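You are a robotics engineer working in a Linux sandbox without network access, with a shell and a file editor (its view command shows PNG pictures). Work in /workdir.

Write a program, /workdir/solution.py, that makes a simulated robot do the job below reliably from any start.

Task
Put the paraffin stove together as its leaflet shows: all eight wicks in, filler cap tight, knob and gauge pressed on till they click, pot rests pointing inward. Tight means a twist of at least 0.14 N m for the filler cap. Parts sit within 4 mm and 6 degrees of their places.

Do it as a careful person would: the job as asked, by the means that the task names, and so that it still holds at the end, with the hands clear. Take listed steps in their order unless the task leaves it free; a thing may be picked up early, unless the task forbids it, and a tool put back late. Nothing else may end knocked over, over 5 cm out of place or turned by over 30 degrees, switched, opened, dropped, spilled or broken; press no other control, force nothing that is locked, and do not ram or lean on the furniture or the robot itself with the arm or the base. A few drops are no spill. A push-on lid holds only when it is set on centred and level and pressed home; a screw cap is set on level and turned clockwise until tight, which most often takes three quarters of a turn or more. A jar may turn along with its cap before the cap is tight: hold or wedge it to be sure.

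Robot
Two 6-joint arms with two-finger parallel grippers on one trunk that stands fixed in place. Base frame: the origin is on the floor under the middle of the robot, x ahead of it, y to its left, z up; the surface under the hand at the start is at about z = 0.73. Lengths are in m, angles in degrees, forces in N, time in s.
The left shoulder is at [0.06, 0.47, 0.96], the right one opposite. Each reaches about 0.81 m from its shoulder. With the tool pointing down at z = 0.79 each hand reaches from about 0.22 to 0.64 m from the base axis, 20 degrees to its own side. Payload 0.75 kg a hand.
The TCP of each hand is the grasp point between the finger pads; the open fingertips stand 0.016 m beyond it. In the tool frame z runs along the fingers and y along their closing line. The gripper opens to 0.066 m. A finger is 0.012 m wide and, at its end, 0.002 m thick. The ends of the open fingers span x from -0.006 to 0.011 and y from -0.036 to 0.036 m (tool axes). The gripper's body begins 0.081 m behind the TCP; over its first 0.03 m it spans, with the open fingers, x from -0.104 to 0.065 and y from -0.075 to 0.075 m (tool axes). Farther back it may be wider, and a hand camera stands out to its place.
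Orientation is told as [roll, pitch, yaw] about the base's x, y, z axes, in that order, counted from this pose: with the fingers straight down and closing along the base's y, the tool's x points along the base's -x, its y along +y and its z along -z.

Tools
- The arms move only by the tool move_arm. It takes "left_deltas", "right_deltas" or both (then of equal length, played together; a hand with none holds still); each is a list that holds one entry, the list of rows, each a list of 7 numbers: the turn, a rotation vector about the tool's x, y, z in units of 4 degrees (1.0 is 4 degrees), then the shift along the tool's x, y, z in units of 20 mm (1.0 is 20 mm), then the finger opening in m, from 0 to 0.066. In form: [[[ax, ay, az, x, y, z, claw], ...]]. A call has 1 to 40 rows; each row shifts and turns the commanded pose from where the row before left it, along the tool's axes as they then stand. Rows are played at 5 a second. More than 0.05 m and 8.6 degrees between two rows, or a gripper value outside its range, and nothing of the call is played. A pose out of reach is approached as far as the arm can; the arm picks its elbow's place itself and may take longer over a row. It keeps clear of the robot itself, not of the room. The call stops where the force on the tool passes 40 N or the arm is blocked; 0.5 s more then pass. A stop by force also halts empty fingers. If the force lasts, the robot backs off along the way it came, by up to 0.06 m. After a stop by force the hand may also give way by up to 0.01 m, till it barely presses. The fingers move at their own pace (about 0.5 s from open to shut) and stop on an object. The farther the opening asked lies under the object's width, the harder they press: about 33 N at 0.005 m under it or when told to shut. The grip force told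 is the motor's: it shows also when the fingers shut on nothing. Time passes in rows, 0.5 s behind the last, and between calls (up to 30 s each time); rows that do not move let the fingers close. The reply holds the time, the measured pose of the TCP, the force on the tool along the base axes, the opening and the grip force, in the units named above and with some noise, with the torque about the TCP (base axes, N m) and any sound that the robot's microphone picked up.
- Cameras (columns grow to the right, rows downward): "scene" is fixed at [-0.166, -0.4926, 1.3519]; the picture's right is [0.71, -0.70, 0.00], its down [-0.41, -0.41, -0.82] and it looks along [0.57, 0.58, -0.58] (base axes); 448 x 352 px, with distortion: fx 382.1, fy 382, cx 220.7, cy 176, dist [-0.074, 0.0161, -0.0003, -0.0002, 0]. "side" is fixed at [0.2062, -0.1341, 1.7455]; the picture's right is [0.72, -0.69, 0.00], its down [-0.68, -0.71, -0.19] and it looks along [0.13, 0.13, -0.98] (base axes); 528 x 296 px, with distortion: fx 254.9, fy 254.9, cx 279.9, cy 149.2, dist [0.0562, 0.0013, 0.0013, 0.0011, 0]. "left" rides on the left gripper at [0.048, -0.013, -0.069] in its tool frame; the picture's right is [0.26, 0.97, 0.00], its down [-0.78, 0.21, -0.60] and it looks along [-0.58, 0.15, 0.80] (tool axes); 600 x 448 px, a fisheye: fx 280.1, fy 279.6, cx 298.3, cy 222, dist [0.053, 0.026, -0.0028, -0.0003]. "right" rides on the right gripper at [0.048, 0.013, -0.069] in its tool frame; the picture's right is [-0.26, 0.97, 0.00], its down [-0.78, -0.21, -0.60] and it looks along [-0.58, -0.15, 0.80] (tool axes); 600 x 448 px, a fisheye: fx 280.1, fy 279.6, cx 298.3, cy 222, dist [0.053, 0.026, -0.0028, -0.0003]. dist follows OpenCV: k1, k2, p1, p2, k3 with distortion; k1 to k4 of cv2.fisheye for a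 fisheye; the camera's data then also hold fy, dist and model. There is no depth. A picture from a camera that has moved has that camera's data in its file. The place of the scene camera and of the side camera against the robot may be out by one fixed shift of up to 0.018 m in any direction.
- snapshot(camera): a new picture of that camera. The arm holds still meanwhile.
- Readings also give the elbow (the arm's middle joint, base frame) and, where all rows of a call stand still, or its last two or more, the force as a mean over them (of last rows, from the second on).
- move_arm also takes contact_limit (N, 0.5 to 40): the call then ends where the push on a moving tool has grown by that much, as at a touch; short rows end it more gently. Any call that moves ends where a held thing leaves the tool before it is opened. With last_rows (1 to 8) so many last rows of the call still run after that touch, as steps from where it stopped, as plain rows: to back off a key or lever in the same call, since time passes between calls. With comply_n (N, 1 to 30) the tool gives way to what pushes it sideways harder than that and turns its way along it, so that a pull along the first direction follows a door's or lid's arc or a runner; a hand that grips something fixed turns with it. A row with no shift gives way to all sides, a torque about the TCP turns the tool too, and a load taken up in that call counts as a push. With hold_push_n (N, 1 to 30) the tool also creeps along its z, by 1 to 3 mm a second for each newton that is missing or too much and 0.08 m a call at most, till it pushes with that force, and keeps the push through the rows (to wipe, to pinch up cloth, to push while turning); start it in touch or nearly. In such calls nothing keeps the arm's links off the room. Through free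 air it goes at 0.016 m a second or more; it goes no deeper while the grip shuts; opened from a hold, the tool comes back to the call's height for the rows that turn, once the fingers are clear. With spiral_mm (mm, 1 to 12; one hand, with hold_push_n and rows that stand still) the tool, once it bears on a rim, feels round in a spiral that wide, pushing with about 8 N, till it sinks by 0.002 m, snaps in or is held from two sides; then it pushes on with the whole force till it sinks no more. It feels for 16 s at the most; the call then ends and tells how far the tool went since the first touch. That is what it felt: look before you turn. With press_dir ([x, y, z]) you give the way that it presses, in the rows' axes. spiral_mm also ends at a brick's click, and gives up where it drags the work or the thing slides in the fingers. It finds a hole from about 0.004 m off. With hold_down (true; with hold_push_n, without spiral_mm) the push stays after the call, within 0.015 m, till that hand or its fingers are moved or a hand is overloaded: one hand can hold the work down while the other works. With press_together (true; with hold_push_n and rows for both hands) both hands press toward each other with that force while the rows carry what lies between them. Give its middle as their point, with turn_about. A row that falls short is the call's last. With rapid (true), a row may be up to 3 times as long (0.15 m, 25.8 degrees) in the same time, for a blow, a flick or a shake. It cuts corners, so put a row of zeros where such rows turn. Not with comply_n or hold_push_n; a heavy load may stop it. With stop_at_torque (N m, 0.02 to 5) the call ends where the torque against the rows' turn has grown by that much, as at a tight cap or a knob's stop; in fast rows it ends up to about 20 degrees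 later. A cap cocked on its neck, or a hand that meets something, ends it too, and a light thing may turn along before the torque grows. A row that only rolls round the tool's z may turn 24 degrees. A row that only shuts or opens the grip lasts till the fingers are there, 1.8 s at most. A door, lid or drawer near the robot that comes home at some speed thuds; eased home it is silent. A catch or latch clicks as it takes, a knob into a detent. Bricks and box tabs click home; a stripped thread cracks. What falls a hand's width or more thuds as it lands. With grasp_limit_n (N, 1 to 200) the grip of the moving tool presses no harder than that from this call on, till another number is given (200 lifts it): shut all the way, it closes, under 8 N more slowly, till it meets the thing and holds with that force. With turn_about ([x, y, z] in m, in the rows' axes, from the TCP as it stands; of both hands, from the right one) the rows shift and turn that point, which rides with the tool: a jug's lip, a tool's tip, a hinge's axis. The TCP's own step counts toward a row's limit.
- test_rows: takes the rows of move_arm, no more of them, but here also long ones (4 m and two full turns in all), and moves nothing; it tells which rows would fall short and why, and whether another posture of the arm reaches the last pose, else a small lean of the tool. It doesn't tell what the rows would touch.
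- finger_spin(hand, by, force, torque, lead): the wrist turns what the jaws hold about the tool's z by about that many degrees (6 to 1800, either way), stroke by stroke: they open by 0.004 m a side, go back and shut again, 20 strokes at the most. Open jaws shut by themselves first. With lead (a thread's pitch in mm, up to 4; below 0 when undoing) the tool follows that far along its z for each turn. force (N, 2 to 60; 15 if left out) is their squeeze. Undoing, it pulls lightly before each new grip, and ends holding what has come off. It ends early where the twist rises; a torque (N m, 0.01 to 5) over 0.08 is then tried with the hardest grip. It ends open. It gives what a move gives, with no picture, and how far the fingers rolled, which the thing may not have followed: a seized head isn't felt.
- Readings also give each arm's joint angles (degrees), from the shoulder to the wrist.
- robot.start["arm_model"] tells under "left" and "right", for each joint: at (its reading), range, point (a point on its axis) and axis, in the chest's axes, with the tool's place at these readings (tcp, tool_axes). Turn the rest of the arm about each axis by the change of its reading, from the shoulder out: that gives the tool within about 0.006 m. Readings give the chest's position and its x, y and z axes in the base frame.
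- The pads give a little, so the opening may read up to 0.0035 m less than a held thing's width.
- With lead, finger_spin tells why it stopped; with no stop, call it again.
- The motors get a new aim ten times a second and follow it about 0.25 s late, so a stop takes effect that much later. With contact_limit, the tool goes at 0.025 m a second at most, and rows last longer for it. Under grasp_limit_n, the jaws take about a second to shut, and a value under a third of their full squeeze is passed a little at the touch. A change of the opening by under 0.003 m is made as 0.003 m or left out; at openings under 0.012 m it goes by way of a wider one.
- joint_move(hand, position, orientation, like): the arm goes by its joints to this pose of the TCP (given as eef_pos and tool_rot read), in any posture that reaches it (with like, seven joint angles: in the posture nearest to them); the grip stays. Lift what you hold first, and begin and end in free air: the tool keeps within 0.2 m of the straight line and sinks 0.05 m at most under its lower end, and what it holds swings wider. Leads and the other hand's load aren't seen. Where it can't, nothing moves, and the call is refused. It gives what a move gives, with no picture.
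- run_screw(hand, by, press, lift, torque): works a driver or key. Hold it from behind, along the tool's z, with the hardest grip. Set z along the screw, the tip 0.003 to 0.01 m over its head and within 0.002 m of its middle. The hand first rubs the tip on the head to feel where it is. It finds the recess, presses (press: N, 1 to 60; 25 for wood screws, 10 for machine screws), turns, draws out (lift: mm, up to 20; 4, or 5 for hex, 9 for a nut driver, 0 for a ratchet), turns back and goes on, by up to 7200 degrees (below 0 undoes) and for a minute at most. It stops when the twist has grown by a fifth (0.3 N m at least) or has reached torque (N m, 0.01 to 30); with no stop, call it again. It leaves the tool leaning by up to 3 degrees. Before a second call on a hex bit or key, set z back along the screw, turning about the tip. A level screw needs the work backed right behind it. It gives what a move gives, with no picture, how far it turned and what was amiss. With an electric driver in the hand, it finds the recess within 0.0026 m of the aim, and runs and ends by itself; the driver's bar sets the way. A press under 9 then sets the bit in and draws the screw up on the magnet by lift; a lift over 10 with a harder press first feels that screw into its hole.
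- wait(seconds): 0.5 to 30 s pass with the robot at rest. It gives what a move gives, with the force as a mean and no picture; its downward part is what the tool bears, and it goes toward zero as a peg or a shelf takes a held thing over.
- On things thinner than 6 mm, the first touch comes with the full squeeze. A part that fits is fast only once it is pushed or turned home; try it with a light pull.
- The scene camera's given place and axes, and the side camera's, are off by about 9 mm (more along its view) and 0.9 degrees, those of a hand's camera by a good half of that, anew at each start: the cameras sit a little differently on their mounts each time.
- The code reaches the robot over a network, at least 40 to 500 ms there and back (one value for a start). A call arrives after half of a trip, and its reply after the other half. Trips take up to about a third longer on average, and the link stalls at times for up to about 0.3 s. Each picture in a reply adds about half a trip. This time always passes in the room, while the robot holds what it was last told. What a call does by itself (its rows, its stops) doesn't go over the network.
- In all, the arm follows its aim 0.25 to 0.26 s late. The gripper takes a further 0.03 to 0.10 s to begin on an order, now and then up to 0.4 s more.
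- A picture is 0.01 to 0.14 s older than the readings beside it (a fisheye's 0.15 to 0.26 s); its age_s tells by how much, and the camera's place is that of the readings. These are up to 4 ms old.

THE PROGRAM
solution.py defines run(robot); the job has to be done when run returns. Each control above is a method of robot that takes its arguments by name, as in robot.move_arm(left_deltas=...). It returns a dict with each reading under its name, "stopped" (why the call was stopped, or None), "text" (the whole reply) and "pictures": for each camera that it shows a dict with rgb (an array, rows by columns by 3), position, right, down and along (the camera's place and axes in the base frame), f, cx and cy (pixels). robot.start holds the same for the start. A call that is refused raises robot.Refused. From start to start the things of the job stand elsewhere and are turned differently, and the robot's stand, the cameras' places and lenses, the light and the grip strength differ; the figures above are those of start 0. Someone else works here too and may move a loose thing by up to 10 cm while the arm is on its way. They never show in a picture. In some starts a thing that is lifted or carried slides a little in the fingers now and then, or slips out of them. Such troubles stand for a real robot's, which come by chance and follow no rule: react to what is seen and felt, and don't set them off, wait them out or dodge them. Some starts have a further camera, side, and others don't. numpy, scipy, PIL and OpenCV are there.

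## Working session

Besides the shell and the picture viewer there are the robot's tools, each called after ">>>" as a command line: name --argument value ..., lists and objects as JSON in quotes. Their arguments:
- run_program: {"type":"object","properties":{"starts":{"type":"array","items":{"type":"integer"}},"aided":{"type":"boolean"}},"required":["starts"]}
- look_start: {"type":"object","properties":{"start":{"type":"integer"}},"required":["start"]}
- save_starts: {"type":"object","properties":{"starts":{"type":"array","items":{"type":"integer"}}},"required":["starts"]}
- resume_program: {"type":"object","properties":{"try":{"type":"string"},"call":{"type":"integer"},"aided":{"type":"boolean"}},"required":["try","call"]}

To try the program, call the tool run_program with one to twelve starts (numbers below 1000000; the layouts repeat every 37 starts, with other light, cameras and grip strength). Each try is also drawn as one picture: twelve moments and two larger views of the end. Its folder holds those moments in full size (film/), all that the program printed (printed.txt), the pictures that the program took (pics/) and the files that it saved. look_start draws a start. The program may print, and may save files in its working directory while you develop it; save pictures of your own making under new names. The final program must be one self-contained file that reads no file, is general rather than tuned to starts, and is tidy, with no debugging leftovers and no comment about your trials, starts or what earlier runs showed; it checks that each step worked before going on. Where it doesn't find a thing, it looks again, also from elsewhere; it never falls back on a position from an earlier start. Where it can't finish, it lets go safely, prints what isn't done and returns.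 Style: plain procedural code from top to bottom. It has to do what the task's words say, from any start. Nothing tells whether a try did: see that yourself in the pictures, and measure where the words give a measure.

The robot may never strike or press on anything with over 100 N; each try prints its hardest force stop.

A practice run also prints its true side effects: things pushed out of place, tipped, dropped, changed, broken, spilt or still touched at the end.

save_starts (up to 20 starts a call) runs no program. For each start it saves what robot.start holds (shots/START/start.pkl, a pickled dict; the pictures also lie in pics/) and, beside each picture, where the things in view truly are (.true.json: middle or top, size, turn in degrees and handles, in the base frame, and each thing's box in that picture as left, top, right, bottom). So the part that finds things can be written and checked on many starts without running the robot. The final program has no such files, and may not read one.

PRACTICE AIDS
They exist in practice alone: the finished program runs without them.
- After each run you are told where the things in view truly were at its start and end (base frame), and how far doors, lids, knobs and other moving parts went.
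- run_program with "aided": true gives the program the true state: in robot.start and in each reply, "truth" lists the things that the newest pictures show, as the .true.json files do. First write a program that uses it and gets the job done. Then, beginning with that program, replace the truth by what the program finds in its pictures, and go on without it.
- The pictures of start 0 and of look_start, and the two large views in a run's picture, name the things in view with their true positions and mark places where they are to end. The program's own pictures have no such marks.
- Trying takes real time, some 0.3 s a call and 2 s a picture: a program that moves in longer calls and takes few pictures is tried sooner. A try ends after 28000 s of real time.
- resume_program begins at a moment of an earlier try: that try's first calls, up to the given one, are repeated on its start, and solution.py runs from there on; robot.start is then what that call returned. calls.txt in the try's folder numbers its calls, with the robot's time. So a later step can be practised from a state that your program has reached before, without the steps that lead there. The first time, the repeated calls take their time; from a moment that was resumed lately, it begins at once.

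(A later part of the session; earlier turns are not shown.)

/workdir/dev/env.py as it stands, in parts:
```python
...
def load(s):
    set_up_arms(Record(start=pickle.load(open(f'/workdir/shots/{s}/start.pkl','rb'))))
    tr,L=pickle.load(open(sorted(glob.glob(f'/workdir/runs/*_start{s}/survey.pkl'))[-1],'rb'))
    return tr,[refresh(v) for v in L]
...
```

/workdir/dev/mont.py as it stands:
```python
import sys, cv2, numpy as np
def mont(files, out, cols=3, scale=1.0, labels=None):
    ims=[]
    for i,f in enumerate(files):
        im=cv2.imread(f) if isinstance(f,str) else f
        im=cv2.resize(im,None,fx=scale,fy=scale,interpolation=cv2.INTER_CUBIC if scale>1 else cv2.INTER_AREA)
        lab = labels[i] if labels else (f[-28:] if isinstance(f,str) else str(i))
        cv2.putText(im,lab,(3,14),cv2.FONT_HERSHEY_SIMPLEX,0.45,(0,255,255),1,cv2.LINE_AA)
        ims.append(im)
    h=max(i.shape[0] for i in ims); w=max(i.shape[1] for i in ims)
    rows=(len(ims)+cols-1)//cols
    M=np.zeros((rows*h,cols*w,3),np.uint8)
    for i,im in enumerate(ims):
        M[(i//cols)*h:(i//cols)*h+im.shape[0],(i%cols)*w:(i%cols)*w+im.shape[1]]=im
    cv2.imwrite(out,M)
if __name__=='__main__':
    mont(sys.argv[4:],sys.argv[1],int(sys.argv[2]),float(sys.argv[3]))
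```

```bash
cd /workdir; cat src/20_camera.py; cat dev/main_mix.py dev/main_drop.py; cat dev/lg.sh
```

```text
# ---------------------------------------------------------------- pictures

# Colours as lightness, log(red / green) and log(green / blue), against the burner plate's grey.
TINTS = {"brass": ((-0.1, 0.22, 0.85), (2.0, 0.2, 0.38)), "green": ((-0.3, -0.45, 0.2), (1.0, 0.26, 0.25)),
         "red": ((-0.15, 0.85, 0.08), (1.0, 0.4, 0.3)), "white": ((0.45, 0.03, 0.06), (0.4, 0.1, 0.12)),
         "black": ((-0.6, 0.02, -0.03), (0.5, 0.13, 0.16)), "soot": ((-0.75, 0.09, 0.05), (0.4, 0.16, 0.2)),
         "steel": ((-0.28, 0.08, 0.08), (0.5, 0.16, 0.24)), "orange": ((0.2, 0.45, 0.35), (0.7, 0.28, 0.3))}
# Which way the colour changes on crossing an edge into the thing; "any" takes every change.
STEPS = {"any": (0, 0, 0), "dark": (-1, 0, 0), "light": (1, 0, 0), "brass": (0, 0.4, 0.9), "red": (0, 1, 0)}

# A finger's corners in mm: across, out from its pad, and along the tool.
FINGER = np.array([[-2.3, 0, 16], [8.5, 0, 16], [8.5, 2.2, 16], [-2.3, 2.2, 16], [16.7, 4, -25], [16.7, 20, -25],
                   [-16, 4, -25], [-16, 20, -25], [-26, 7, -54], [-26, 24, -54], [19, 6, -40], [19, 25, -40]])
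KNUCKLE = np.array([[x, out, z] for out in (6, 30) for x, z in ((19, -37), (28, -48), (29, -58), (19, -64), (-18, -62))])
FINGER_LINES = [((-1.56, 0, 14), (-24.25, 6.33, -48), (-1, 0, 0), 24, 7),
                ((8.88, 2.65, 14), (16.66, 19.82, -25), (0, 1, 0.4), 20, -99),
                ((0, -0.18, 15.42), (7, -0.22, 15.38), (0, 0, 1), 4, 15),
                ((5, 6.27, -56.28), (14, 6.25, -56.28), (0, 0, 1), 6, 38),
                ((7.8, 4.76, -30), (10.07, 5.96, -42), (-1, 0, 0), 6, 38)]


def on_finger(points, width, side):
    return (np.asarray(points) / 1000 + [0, width / 2, 0]) * [1, side, 1]


def project(view, points):
    """Pixels of points given in the camera's frame."""
    radius = length(points[..., :2]) + 1e-12
    angle = np.arctan2(radius, points[..., 2])
    scale = angle * (1 + sum(float(k) * (angle * angle) ** n for n, k in enumerate(view.dist, 1))) / radius
    return view.centre + view.focal * points[..., :2] * scale[..., None]


def pixels_of(view, points):
    return project(view, apply(inverse(view.camera), points))


def sample(image, pixels):
    """The image's values at pixels of any array shape; zero outside of it."""
    flat = pixels.reshape(-1, 2).astype(np.float32)
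    rows = np.resize(flat, (len(flat) // 1000 + 1, 1000, 2))
    values = cv2.remap(image, rows[..., 0], rows[..., 1], cv2.INTER_LINEAR)
    return values.reshape(-1, *image.shape[2:])[:len(flat)].reshape(pixels.shape[:-1] + image.shape[2:])


def filled(view, corners):
    """Which pixels a convex body with these corners covers."""
    between = corners[:, None, None] + np.linspace(0, 0.5, 5)[:, None] * (corners[None, :, None] - corners[:, None, None])
    pixels = pixels_of(view, between.reshape(-1, 3))
    mask = np.zeros(view.rgb.shape[:2], np.uint8)
    return cv2.fillConvexPoly(mask, cv2.convexHull(pixels.round().astype(np.int32)), 1)


def under_fingers(view, tool, width):
    """Which pixels the fingers of a hand cover."""
    return np.any([filled(view, apply(tool, on_finger(corners, width, side))) for side in (-1, 1) for corners in (FINGER, KNUCKLE)], axis=0)


def refresh(view):
    """Brings a view up to date with the calibration: its place, its colours and what the fingers leave free."""
    arm = arms[view.hand]
    view.tool = true_tool(view.hand, view.joints)
    view.camera = view.tool @ arm.mount
    rgb = view.rgb.astype(np.float32) / arm.grey.astype(np.float32)
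    channels = np.float32([[1 / 3, 1, 0], [1 / 3, -1, 1], [1 / 3, 0, -1]])
    view.shades, view.colour = rgb @ channels, np.log(rgb + 0.07) @ channels
    rows, columns = np.indices(view.rgb.shape[:2])
    hidden = np.hypot(columns - view.centre[0], rows - view.centre[1]) > 326
    hidden[[0, -1]] = hidden[:, [0, -1]] = True
    hidden |= under_fingers(view, view.tool, view.width)
    view.free = 1 - cv2.dilate(hidden.astype(np.float32), np.ones((5, 5)))
    return view


def as_view(hand, picture):
    arm = arms[hand]
    return refresh(Record(hand=hand, rgb=picture["rgb"], joints=arm.joints, width=arm.width, dist=picture["dist"],
                          focal=np.array([picture["f"], picture["fy"]]), centre=np.array([picture["cx"], picture["cy"]])))


def snap(hand):
    return as_view(hand, world.robot.snapshot(camera=hand)["pictures"][hand])


def likeness(colour, tint):
    """From 0 to 1, how much each pixel looks like a tint, given by its name or by its middle and spread."""
    middle, spread = TINTS[tint] if isinstance(tint, str) else tint
    return 1 / (1 + (((colour - np.float32(middle)) / np.float32(spread)) ** 2).sum(axis=-1) ** 2)


# ---------------------------------------------------------------- fitting outlines to pictures
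# An outline has a row for each point on an edge: place, direction along, direction outward, colour step.

def arc(middle, radius, step, count, first=0.0, last=360.0, outward=1):
    angles = np.radians(first + (last - first) * (np.arange(count) + 0.5) / count)
    out = np.stack([np.cos(angles), np.sin(angles), 0 * angles], axis=1)
    return np.hstack([middle + radius * out, out @ turn("z", 90).T, outward * out, np.tile(STEPS[step], (count, 1))])


def line(start, end, outward, step, count):
    start, end = np.asarray(start, float), np.asarray(end, float)
    places = start + np.outer((np.arange(count) + 0.5) / count, end - start)
    return np.hstack([places, np.tile([*unit(end - start), *outward, *STEPS[step]], (count, 1))])


def edge_strengths(view, to_camera, outline, reach):
    """For each point: its pixel, its normal, and how strong an edge there is at offsets along that normal."""
    pixels, along, out = (project(view, apply(to_camera, outline[:, :3] + 1e-4 * step))
                          for step in (0, outline[:, 3:6], outline[:, 6:9]))
    along = unit(along - pixels)
    normals = along[:, ::-1] * [1, -1]
    normals *= np.sign(((out - pixels) * normals).sum(axis=1))[:, None]
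    offsets = np.arange(-reach - 2, reach + 2.01, 0.25)
    spots = pixels[:, None] + offsets[:, None] * normals[:, None]
    profile = sum(sample(view.shades, spots + k * along[:, None]) for k in (-1, 0, 1)) / 3
    slope = -4 * ndimage.gaussian_filter1d(profile, 2.5, axis=1, order=1)
    steps = outline[:, None, 9:]
    strength = np.where(steps.any(axis=2), (slope * steps).sum(axis=2), length(slope))
    seen = ndimage.minimum_filter1d(sample(view.free, spots), 9, axis=1) > 0.5
    return pixels, normals, offsets[8:-8], (strength * seen)[:, 8:-8], seen[:, len(offsets) // 2]


def edge_misses(view, to_camera, outline, reach, near):
    """How far each visible point lies from the strongest edge by it, and how that changes with its pose.

    The unit is a pixel, or for points nearer than near what a pixel would cover there.
    """
    pixels, normals, offsets, strength, seen = edge_strengths(view, to_camera, outline, reach)
    best = np.clip((strength * (1 - 0.4 * (offsets / reach) ** 2)).argmax(axis=1), 1, len(offsets) - 2)
    before, peak, after = (strength[np.arange(len(best)), best + k] for k in (-1, 0, 1))
    found = (peak > 0.018) & (peak > 0.97 * np.maximum(before, after))
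    misses = offsets[best] + np.clip(0.125 * (before - after) / np.minimum(before - 2 * peak + after, -1e-9), -0.3, 0.3)
    nudges = np.diag([0.01] * 3 + [1e-5] * 3)
    slopes = [((project(view, apply(to_camera @ from_vector(nudge), outline[:, :3])) - pixels) * normals).sum(axis=1)
              / nudge.sum() for nudge in nudges]
    scale = np.maximum(near / length(apply(to_camera, outline[:, :3])), 1)
    return (misses / scale)[found], (slopes / scale).T[found], np.count_nonzero(seen | found)


def fit_outline(views, outline_from, guess, spread, reaches=(6, 5, 4, 3, 2, 1.5), start=None, pivot=(0, 0, 0), rough=False):
    """The pose near the guess at which a thing's outline lies on the edges in these views.

    spread gives the doubt about the guess: three turns about the pivot and three shifts, along the thing's own axes.
    A rough outline may be a little too large or too small, and is trusted less where the camera is near.
    Returns the pose, the share of the visible points that lie on an edge, their number and what they tell.
    """
    lever = np.eye(6)
    lever[3:, :3] = np.radians(np.cross(np.eye(3), pivot)).T
    frame, prior = guess if start is None else start, block_diag(lever.T @ np.diag(1 / np.square(spread)) @ lever, 3 if rough else 1e6)
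    for reach in reaches:
        found = []
        for view in views:
            to_camera = inverse(view.camera) @ frame
            found.append(edge_misses(view, to_camera, outline_from(inverse(to_camera)[:3, 3], view), reach, 0.17 * rough))
        misses, slopes = (np.concatenate([each[k] for each in found]) for k in (0, 1))
        slopes, gone, change = np.c_[slopes, np.ones(len(slopes))], np.r_[to_vector(inverse(guess) @ frame), 0], np.zeros(7)
        for width in (1.0, 0.5, 0.3, 0.2, 0.2, 0.2):
            weights = 4 / (1 + ((misses - slopes @ change) / (width * reach)) ** 2)
            told = slopes.T @ (slopes * weights[:, None])
            change = np.linalg.solve(told + prior, slopes.T @ (weights * misses) - prior @ gone)
        frame = frame @ from_vector(change[:6])
    count = np.count_nonzero(np.abs(misses - slopes @ change) < 0.7)
    return Record(pose=frame, share=count / max(sum(each[2] for each in found), 1), count=count, told=told[:6, :6])


def best_of(views, outline_from, frames):
    """Of several poses, the one whose outline lies on the strongest edges."""
    totals = np.zeros(len(frames))
    for view in views:
        outline = outline_from(apply(inverse(frames[len(frames) // 2]), view.camera[:3, 3]), view)
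        to_cameras = inverse(view.camera) @ np.array(frames)
        pixels, out = (project(view, np.einsum("fij,pj->fpi", to_cameras[:, :3, :3], outline[:, :3] + 1e-4 * step)
                               + to_cameras[:, None, :3, 3]) for step in (0, outline[:, 6:9]))
        soft, across = cv2.GaussianBlur(view.shades, (0, 0), 1.2), 2.5 * unit(out - pixels)
        change = sample(soft, pixels - across) - sample(soft, pixels + across)
        steps = outline[:, 9:]
        strength = np.where(steps.any(axis=1), (change * steps).sum(axis=2), length(change))
        totals += (np.clip(strength, 0, 0.4) * sample(view.free, pixels)).sum(axis=1)
    return frames[totals.argmax()]


def grid(*axes):
    return np.stack(np.meshgrid(*axes, indexing="ij"), axis=-1).reshape(-1, len(axes))


# ---------------------------------------------------------------- searching level planes

CELL = 0.002


def axes_round(middle, half):
    return [np.arange(m - h, m + h, CELL) for m, h in zip(middle[:2], np.broadcast_to(half, 2))]


def from_above(view, image, xs, ys, height):
    """An image of a view laid out on a level plane, and how well the view sees each spot: best from straight above."""
    spots = apply(inverse(view.camera), grid(xs, ys, [height]).reshape(len(xs), len(ys), 3)).astype(np.float32)
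    pixels = project(view, spots)
    steep = np.float32(view.camera[2, 3] - height) / length(spots)
    return sample(image, pixels), sample(view.free, pixels) * ((steep > 0.53) & (spots[..., 2] > 0)) * steep ** 4


def stamp(spots, radius):
    """A filter kernel that takes the mean over discs round these spots."""
    size = int(np.ceil((np.abs(spots[:, :2]).max() + radius) / CELL))
    cells = grid(*[np.arange(-size, size + 1) * CELL] * 2)
    inside = np.clip((radius - length(cells[:, None] - spots[:, :2]).min(axis=1)) / CELL + 0.5, 0, 1)
    return (inside / inside.sum()).reshape(2 * size + 1, -1).astype(np.float32)


def filtered(image, kernel):
    return cv2.filter2D(image.astype(np.float32), -1, kernel.astype(np.float32), borderType=cv2.BORDER_CONSTANT)


def peaks(match, xs, ys, count=1):
    """The highest peaks of a map, each with its place on the table."""
    rows, columns = np.nonzero(match == ndimage.maximum_filter(match, 7))
    return [(match[rows[k], columns[k]], np.array([xs[rows[k]], ys[columns[k]], TABLE]))
            for k in np.argsort(-match[rows, columns])[:count]]


def ring_match(views, xs, ys, radius, height):
    """How well the edges in these views agree on a level circle round each spot of a plane."""
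    edges, seen = 0, 0.2
    for view in views:
        shades, free = from_above(view, view.shades, xs, ys, height)
        slope = np.gradient(shades, axis=0) + 1j * np.gradient(shades, axis=1)
        doubled = (slope ** 2).sum(axis=2)
        edges, seen = edges + free * doubled / (np.abs(doubled) + 0.004), seen + free
    steps = np.arange(-round(radius / CELL) - 1, round(radius / CELL) + 2) * CELL
    spots = steps[:, None] + 1j * steps
    ring = np.clip(1 - np.abs(np.abs(spots) - radius) / CELL, 0, 1)
    ring = ring * np.exp(2j * np.angle(spots)) / ring.sum()
    return filtered(edges.real / seen, ring.real) + filtered(edges.imag / seen, ring.imag)


def mean_likeness(views, tint, xs, ys, height):
    """How much each spot of a plane looks like a tint in all the views that see it."""
    maps, seen = np.array([from_above(view, likeness(view.colour, tint), xs, ys, height) for view in views]).swapaxes(0, 1)
    return ((np.sqrt(np.maximum(maps, 0)) * seen).sum(axis=0) / (seen.sum(axis=0) + 0.1)) ** 2
# starts >= 1000: sleeves, shield and rests only, with drops on the way
if START>=1000:
    def assemble():
        survey(); lay_out_seats(); CHECKPOINT("surveyed"); persist(bring_tank)
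        for seat in world.seats:
            if seat.kind in ("inner sleeve","outer sleeve","heat shield","pot rest"):
                CHECKPOINT(seat.kind); persist(mount, [part for part in world.parts if part.kind == seat.kind])
    import collections
    _pick=pick; _n=collections.Counter(); _rng=np.random.default_rng(START); _armed=[None]; _send=send
    def pick(part,hand,hold):
        _pick(part,hand,hold); _n[part.kind]+=1
        if (part.kind,_n[part.kind]) in [('inner sleeve',1),('inner sleeve',2),('outer sleeve',1),('heat shield',1),('pot rest',1),('pot rest',5)] and not lying(part.pose): _armed[0]=hand
    def send(hand,aims,grip=None,**o):
        if _armed[0]!=hand or len(aims)<10: return _send(hand,aims,grip,**o)
        _armed[0]=None; arm=arms[hand]; k=int(_rng.integers(2,6)); aims=aims[:k+2]; LOG('DROP',arm.load.kind,k)
        frames=[linkage(hand,j)[0] for j in [arm.aim,*aims]]
        rows=[(to_vector(inverse(a)@b)/[4,4,4,.02,.02,.02]).tolist()+[0.0 if i<k else min(arm.width+0.012,OPEN)] for i,(a,b) in enumerate(zip(frames,frames[1:]))]
        reply=dict(world.robot.move_arm(**{hand+'_deltas':[rows]})); take_readings(reply); anchor(hand); reply['stopped']='dropped'; return reply
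def main(robot): _run(robot)
exec(open('/workdir/dev/main_rests.py').read())
_pick=pick; _n=[0]; _rng=np.random.default_rng(START)
def pick(part,hand,hold):
    _pick(part,hand,hold)
    if part.kind=='pot rest' and START>=100 and not lying(part.pose):
        _n[0]+=1
        if _n[0] in (1,4):
            d=unit(world.tank[:2,3]-part.pose[:2,3])*_rng.uniform(0.0,0.07)+_rng.normal(0,0.008,2)
            try: slide(hand,shifted(tool_now(hand),*d,0.01))
            except Trouble: pass
            LOG('DROP',d); set_grip(hand,0.03); set_grip(hand,0)
#!/bin/bash
# lg.sh run from to [extra grep -v patterns]
awk -v a=${2:-58} -v b=${3:-99999} '$1+0>=a && $1+0<=b' /workdir/runs/$1/log.txt | grep -v -e settle -e ' step ' -e route -e 'anchor' -e twist -e 'at grasp' -e lifted ${4:+-e "$4"} | sed 's/truth-est/te/; s/  */ /g; s/; the comman.*//; s/STOP stopped in row//' | cut -c1-150
```

```bash
cd /workdir; for s in 46 53 52 49 47 48; do echo == $s; grep -n "TROUBLE" runs/045_start$s/log.txt | cut -c1-150; done; dev/lg.sh 045_start46 120 180 | cut -c1-170 | head -80
```

```text
== 46
69: 133 TROUBLE the left arm does not reach along its way
97: 172 TROUBLE the left arm does not reach along its way
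546: 747 TROUBLE the outer sleeve is not where it was
560: 784 TROUBLE the outer sleeve is not where it was
== 53
45: 103 TROUBLE the tank is not where it was
== 52
7:  57 TROUBLE not in sight: flame spreader
438: 610 TROUBLE the left arm was stopped: stopped in row 7 (left hand): the held thing left the tool; the commanded pose is now the measured one
772:1082 TROUBLE the right arm was stopped: stopped in row 10 (right hand): the held thing left the tool; the commanded pose is now the measured one
827:1116 TROUBLE no hand can take the pot rest to its place
882:1164 TROUBLE no hand can take the pot rest to its place
936:1212 TROUBLE no hand can take the pot rest to its place
991:1262 TROUBLE no hand can take the pot rest to its place
== 49
== 47
443: 590 TROUBLE the right hand does not get at the wick's place
649: 851 TROUBLE the wick does not go in
653: 861 TROUBLE the right arm does not reach along its way
1016:1302 TROUBLE no hand can take the wick to its place
1039:1350 TROUBLE no hand can take the wick to its place
== 48
584: 738 TROUBLE the left arm was stopped: stopped in row 16 (left hand): the held thing left the tool; the commanded pose is now the measured one
604: 785 TROUBLE the left arm was stopped: stopped in row 15 (left hand): the held thing left the tool; the commanded pose is now the measured one
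616: 840 TROUBLE the flame spreader is not where it was
628: 897 TROUBLE the flame spreader is not where it was
640: 954 TROUBLE the flame spreader is not where it was
 120 part knob 0.92/33 [ 0. -0. -0. -0.663 0.574 -0.13 ] 
 120 haul [ 0.589 -0.102 0.591 -0.002 0.391 0.001]
 120 pull left [ 0.589 -0.102] [0.001 0.05 ] [-0.084 0. 0.067] lean 40
 122 tank 0.65/83 [ 0.037 -0.115 -0.069 0.102]
 126 pulled [-11.5 46.8 -1.6] [ 6.1 -11.4 -6.4] 0.0238
 130 tank 0.70/87 [3.4 1.1 7.4 0. ]
 130 haul [ 0.582 -0.057 0.568 -0.019 0.389 0.003]
 130 pull left [ 0.582 -0.057] [-0.014 0.037] [-0.084 0. 0.067] lean 48
 132 tank 0.86/31 [-0.9 0.7 -1.4 0.2]
 133 TROUBLE the left arm does not reach along its way
 167 tank 0.84/1334 [ 0.7 -0.5 1.2 0.2]
 167 part wick 0.67/76 [-0.4 -0.9 0. 1.8 -1.7 -0.1] te [-3.3 2.5 0.1] tilt 0
 167 part wick 0.70/80 [-0.827 -0.064 0.001 -0.507 -0.136 -0.194] te [-4. 2.2 0.2] tilt 0
 167 part wick 0.77/88 [-1.7 1.5 0. -2.2 -0.9 -0.4] te [-2.6 2.4 0.4] tilt 0
 167 part wick 0.82/94 [-1.2 1.2 -0. -0.6 0. -0.2] te [-3.4 2. 0.2] tilt 0
 167 part wick 0.74/84 [-0.6 -1.3 0. 2.9 -0.3 -0.1] te [-3.4 3.2 0.1] tilt 0
 167 part wick 0.71/81 [-1.1 -1.2 0. 0.3 -0.1 -0.2] te [-4.3 2.8 0.2] tilt 0
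 167 part wick 0.80/91 [-0.1 1. 0. -2.2 1.5 -0.3] te [-2.9 1.6 0.3] tilt 0
 167 part wick 0.77/88 [ 0.391 0.423 -0. -0.032 0.124 -0.265] te [-3.9 1.7 0.3] tilt 0
 167 part pot rest 0.67/174 [-0.7 1.4 -4.3 -4. 0.1 -0.5] te [-44.9 10.3 1.4] tilt 3
 167 part pot rest 0.73/141 [-0.3 2.5 -4.4 -2.4 -0.1 -0.3] te [-3.5 6.4 1.8] tilt 3
 167 part pot rest 0.69/153 [-0. 2.3 -3.7 0.5 -0.2 -0.3] te [-3. 6.6 1.8] tilt 3
 167 part pot rest 0.71/204 [ 0.8 -0.6 -2.2 7.7 1.2 -0.8] te [-3. 1.9 1.4] tilt 3
 167 again: cap [-1.3 -1.3]
 167 again: gauge [-2. 0.]
 167 again: knob [1. 1.]
 167 again: inner sleeve [1.5 1.5]
 167 again: outer sleeve [-1.3 -1.3]
 167 again: heat shield [0.5 0.5]
 167 again: flame spreader [0. 0.]
 167 haul [ 0.582 -0.057 0.568 -0.02 0.389 0.003]
 167 pull left [ 0.582 -0.057] [-0.014 0.037] [-0.084 0. 0.067] lean 48
 170 tank 0.88/30 [-0.751 0.06 -0.67 -0.081]
 172 TROUBLE the left arm does not reach along its way
```

```bash
cd /workdir; dev/lg.sh 045_start46 172 260 | grep -v "part wick\|part pot\|again" | cut -c1-170 | head -40; echo; dev/lg.sh 045_start46 735 830 | grep -v "part wick\|part pot" | cut -c1-170 | head -60; echo; dev/lg.sh 045_start53 85 140 | grep -v "part wick\|part pot" | head -40
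```

```text
 172 TROUBLE the left arm does not reach along its way
 222 tank 0.88/1217 [0.82 0.06 0.61 0.201]
 222 haul [ 0.582 -0.057 0.568 -0.02 0.389 0.003]
 222 pull left [ 0.582 -0.057] [-0.014 0.037] [-0.084 0. 0.067] lean 48
 225 tank 0.89/31 [ 2.3 -3.7 3. -0.1]
 229 pulled [-22.1 41.2 -1.4] [ 9.4 -8.6 -7. ] 0.0169
 233 tank 0.86/37 [ 2.4 4.1 4.1 -0.4]
 233 haul [ 0.566 -0.016 0.566 -0.016 0.397 0.003]
 233 pull right [ 0.566 -0.016] [-0.084 0.01 ] [-0. -0.084 0.067] lean 16
 236 tank 0.76/140 [-2.1 3.1 -2. 0.7]
 241 pulled [-80.7 0.8 -0.1] [ 8.3 3.5 -4.9] 0.0173
 245 tank 0.72/145 [-3.3 4.6 6.7 0.7]
 245 haul [ 0.491 -0.026 0.491 -0.026 0.396 0.004]
 245 pull right [ 0.491 -0.026] [-0.048 0.015] [-0. -0.084 0.067] lean 0
 247 tank 0.89/162 [ 0.112 0.069 -0.041 0.698]
 251 pulled [-44. 7.8 2.1] [ 8.1 2.1 -4.1] 0.0169
 255 tank 0.80/151 [-0.5 1.3 1.4 0.7]
 255 haul [ 0.445 -0.021 0.445 -0.021 0.401 0.003]
 255 pull right [ 0.445 -0.021] [-0.044 0.024] [-0. -0.084 0.067] lean 0
 257 tank 0.80/144 [ 0.048 -0.452 -0.16 0.824]

 736 width 0.0018
 740 load heat shield 0.70/54 [ 2. 0. -3.1 -3.5 2.7 -2.6] te [-4.6 2.2 1.3] tilt 2
 742 lowered in 0 [-1.2 1. -0.9] mouth 0.0 [-5.8 4.3 0.4]
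 745 part heat shield 0.86/121 [ 0. -0. -0. -0.9 0.7 -1. ] te [-4.1 2.4 1. ] tilt 0
 745 hop outer sleeve left cost 4.7 [ 0. -0.043 0.061] lean 10 from [0.511 0.271] to [ 0.4 -0.006] goal [ 0.4 -0.006]
 747 part outer sleeve 0.03/4 [ 0. -0. -0. -0.2 -1.3 0. ] te [-166.5 23.6 -0. ] tilt 0
 747 TROUBLE the outer sleeve is not where it was
 781 tank 0.74/1091 [ 0.103 0.325 -0.231 0.905]
 781 again: outer sleeve None
 781 again: outer sleeve [-162. 20.]
 781 again: heat shield [0.5 0.5]
 781 again: flame spreader [0. 0.]
 781 hop outer sleeve left cost 4.8 [0. 0.043 0.061] lean 10 from [0.349 0.291] to [ 0.4 -0.006] goal [ 0.4 -0.006]
 784 part outer sleeve 0.06/9 [-0. 0. -0. 0.9 -1.5 0. ] te [-45.6 58.8 -0. ] tilt 0
 784 TROUBLE the outer sleeve is not where it was

 85 tank 0.64/124 [-1.1 1.7 1.2 -0.4]
 85 haul [ 0.494 -0.006 0.492 0.034 0.373 0.045]
 85 hop flame spreader left cost 5.0 [0. 0. 0.019] lean 0 from [0.342 0.178] to [0.31 0.387] goal [0.31 0.387]
 88 part flame spreader 1.00/34 [-0. 0. 0. 0.555 0.109 -0.02 ] te [-1.6 5.9 0. ] tilt 0
 91 width 0.0122
 95 load flame spreader 1.00/25 [ 0.086 -0.061 0.004 0.101 0.173 0.137] te [-3.6 4.9 -0.3] tilt 0
 98 lowered in 1 [0.1 0.392 0.924] mouth 0.0 [-0.5 0.2 1.5]
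 101 part flame spreader 1.00/37 [ 0. -0. -0. -0.119 0.431 0.021] te [-3.8 4.4 -0. ] tilt 0
 101 haul [ 0.494 -0.006 0.492 0.034 0.373 0.045]
 101 pull left [ 0.494 -0.006] [-0.002 0.04 ] [-0.084 0. 0.067] lean 8
 103 tank 0.22/35 [ 0.8 1.9 -0. 0.3]
 103 TROUBLE the tank is not where it was
 137 tank 0.15/218 [ 9.6 -10.9 13.3 -0.3]
 137 again: tank 0.51 [ 0. -63.7 8.6]
 137 tank 0.86/1296 [0.185 0.852 0.076 0.138]
 137 again: cap [0.7 0.7]
 137 again: gauge [0. 0.]
 137 again: knob [ 1. -1.]
 137 again: inner sleeve [-0.5 1.5]
 137 again: outer sleeve [0.7 0.7]
 137 again: heat shield [0.5 0.5]
 137 again: flame spreader [-2. 0.]
 137 haul [0.5 0.057 0.5 0.057 0.371 0.042]
 137 pull left [0.5 0.057] [-0.065 -0.008] [-0. -0.084 0.067] lean 0
 140 tank 0.89/170 [-0.016 0.252 0.138 0.708]
```

```bash
cd /workdir; cat dev/env.py; cat dev/t6.py; cat dev/sub.py; grep -A12 "^# 133 " runs/045_start46/texts.txt | cut -c1-200 | head -30
```

```text
import glob,pickle,sys,time
sys.path.insert(0,'/workdir/dev')
def LOG(*a): pass
def SHOW(*a,**k): pass
def SOUND(r): return ""
for _f in sorted(glob.glob('/workdir/src/*.py')): exec(compile(open(_f).read(),_f,'exec'))
from mont import mont
np.set_printoptions(precision=2,suppress=True,linewidth=200)
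def load(s):
    set_up_arms(Record(start=pickle.load(open(f'/workdir/shots/{s}/start.pkl','rb'))))
    tr,L=pickle.load(open(sorted(glob.glob(f'/workdir/runs/*_start{s}/survey.pkl'))[-1],'rb'))
    return tr,[refresh(v) for v in L]
def draw(view,frame,outline_from,scale=2,crop=None,col=(0,0,255),im=None):
    if im is None: im=cv2.resize(np.ascontiguousarray(view.rgb[...,::-1]),None,fx=scale,fy=scale,interpolation=cv2.INTER_CUBIC)
    U=pixels_of(view,apply(frame,outline_from(apply(inverse(frame),view.camera[:3,3]),view)[:,:3])); F=sample(view.free,U)>0.5
    for u,f in zip(U,F): cv2.circle(im,tuple(((u+0.5)*scale-0.5).round().astype(int).tolist()),1,col if f else (120,120,120),-1)
    if crop:
        c=((U.min(0)+U.max(0))/2*scale).astype(int); x0=np.clip(c[0]-crop//2,0,im.shape[1]-crop); y0=np.clip(c[1]-crop//2,0,im.shape[0]-crop); im=im[y0:y0+crop,x0:x0+crop].copy()
    return im
def state(run,n=None):
    f=open('/workdir/runs/%s/states.pkl'%run,'rb')
    while True:
        try: k,a,w=pickle.load(f)
        except EOFError: break
        if k==n: break
    arms.update(a); vars(world).update(w); return k
def view_at(run,n):
    v,a,w=pickle.load(open('/workdir/runs/%s/views/%04d.pkl'%(run,n),'rb')); arms.update(a); vars(world).update(w)
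    v=Record(**v); v.rgb=cv2.imdecode(v.png,1); return refresh(v)
def TRUTH(*a): return ''
def CHECKPOINT(*a): pass
def survey_views(run):
    """calibrated survey views of a run, and the truth seen in them"""
    if 'survey' in run:
        a,w=pickle.load(open('/tmp/world%s.pkl'%run[6:],'rb')); arms.update(a); world.tank=w['tank']; world.old=w
        return [refresh(v) for v in pickle.load(open('/workdir/runs/012_start%s/survey.pkl'%run[6:],'rb'))[1] if v.tag!='fing']
    fs=sorted(glob.glob('/workdir/runs/%s/views/*.pkl'%run)); V=[]
    for f in fs:
        v,a,w=pickle.load(open(f,'rb'))
        if w['parts']: break
        v=Record(**v); v.rgb=cv2.imdecode(v.png,1)
        if v.tool[2,2]<-0.7 or v.tool[2,3]<1.05: V.append(v)
    n,a,w=pickle.load(open(glob.glob('/workdir/runs/%s/ck/*surveyed*'%run)[0],'rb')); arms.update(a); world.tank=w['tank']; world.old=w
    return [refresh(v) for v in V]
exec(open('/workdir/dev/t3.py').read().split('for s in map')[0])
LOUD=True
for run,n0,n1 in [('043_start101',238,269),('043_start105',203,236)]:
    V=[view_at(run,int(f[-8:-4])) for f in sorted(glob.glob('/workdir/runs/%s/views/*.pkl'%run)) if n0<=int(f[-8:-4])<=n1]
    if len(world.holes)<13:
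        for sp in (90,180,270):
            for h in world.holes[8:12]:
                g=copy.copy(h); g.pose=h.pose@pose(turn('z',sp)); world.holes.append(g)
    part=world.wanted=[p for p in world.parts if p.kind=='pot rest' and not p.fitted and not p.hole][0] if '041' in run else world.wanted
    t0=time.time(); find_slender(part,V); print(run,part.pose[:3,3],part.pose[:3,2],part.pose[:3,0],'%.0fs'%(time.time()-t0),end='')
    world.parts[:]=[p for p in world.parts if p.kind in ('pot rest','heat shield')]
    rests=[p for p in world.parts if p.kind=='pot rest']
    try:
        for k in range(12):
            if all(p.fitted for p in rests): break
            if mount(rests): print(' |',end='')
    except Trouble as e: print(' !!!',e,end='')
    print(' (%.0fs)'%(time.time()-t0),flush=True)
def sub(p,*pairs):
    p='/workdir/src/'+p; s=open(p).read()
    for a,b in zip(pairs[::2],pairs[1::2]):
        assert s.count(a)==1,(p,s.count(a),a); s=s.replace(a,b)
    open(p,'w').write(s)
# 133 move_arm {} clock: 299.4
left_eef_pos: [0.5771, 0.0634, 0.8324]
left_tool_rot: [-5.0, -47.5, -84.4]
left_wrist_force: [-7.3, 4.7, 0.4]
left_mean force: [-8.39, 4.35, 1.03]
left_ft_torque: [-0.04, 0.04, 0.03]
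left_grip_width: 0.0295
left_grip_force: 0.2
left_joint angles: [26.5, 61.8, 0.0, 44.2, 50.0, 60.8, -80.7]
left_elbow: [0.3218, 0.3398, 1.0491]
right_eef_pos: [0.2302, -0.3941, 1.0844]
right_tool_rot: [4.2, 2.3, -0.5]
right_wrist_force: [1.0, 0.4, 0.6]
```

```bash
cd /workdir; ls runs/045_start48/ runs/045_start48/film | head -40; ls shots | wc -l; python3 - <<'E'
import json,glob,collections
c=collections.Counter()
for s in range(37):
    f=glob.glob(f'/workdir/shots/{s}/pics/*scene*.true.json')
    if not f: continue
    d=json.load(open(f[0]))
    if s==0: print(str(d)[:600])
    T=d if isinstance(d,list) else d.get('things',d)
    for t in T: c[t['name']]+=1
print(c)
E
```

```text
runs/045_start48/:
calls.txt
ck
film
film.png
log.txt
pics
printed.txt
show
solution.py
states.pkl
texts.txt
views

runs/045_start48/film:
00_0s.png
01_51s.png
02_107s.png
03_176s.png
04_291s.png
05_459s.png
06_714s.png
07_929s.png
08_1145s.png
09_1338s.png
10_1648s.png
11_1969s.png
37
{'time_s': 0.0, 'things': [{'name': 'stove tank', 'centre': [0.543, -0.045, 0.78], 'size': [0.204, 0.204, 0.1], 'yaw': -81.0, 'tilt': 0, 'foot_top_z': [0.73, 0.83], 'box': [249, 141, 339, 213]}, {'name': 'stove wick', 'centre': [0.316, -0.146, 0.767], 'size': [0.008, 0.008, 0.062], 'yaw': -22.0, 'tilt': 0, 'foot_top_z': [0.736, 0.798], 'box': [266, 225, 272, 241]}, {'name': 'stove wick', 'centre': [0.349, -0.16, 0.767], 'size': [0.008, 0.008, 0.062], 'yaw': -22.0, 'tilt': 0, 'foot_top_z': [0.736, 0.798], 'box': [282, 221, 287, 237]}, {'name': 'stove wick', 'centre': [0.302, -0.179, 0.767], 'si
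Counter({'stove wick': 296, 'pot rest': 111, 'stove tank': 37, 'inner sleeve': 37, 'outer sleeve': 37, 'heat shield': 37, 'flame spreader': 37})
```

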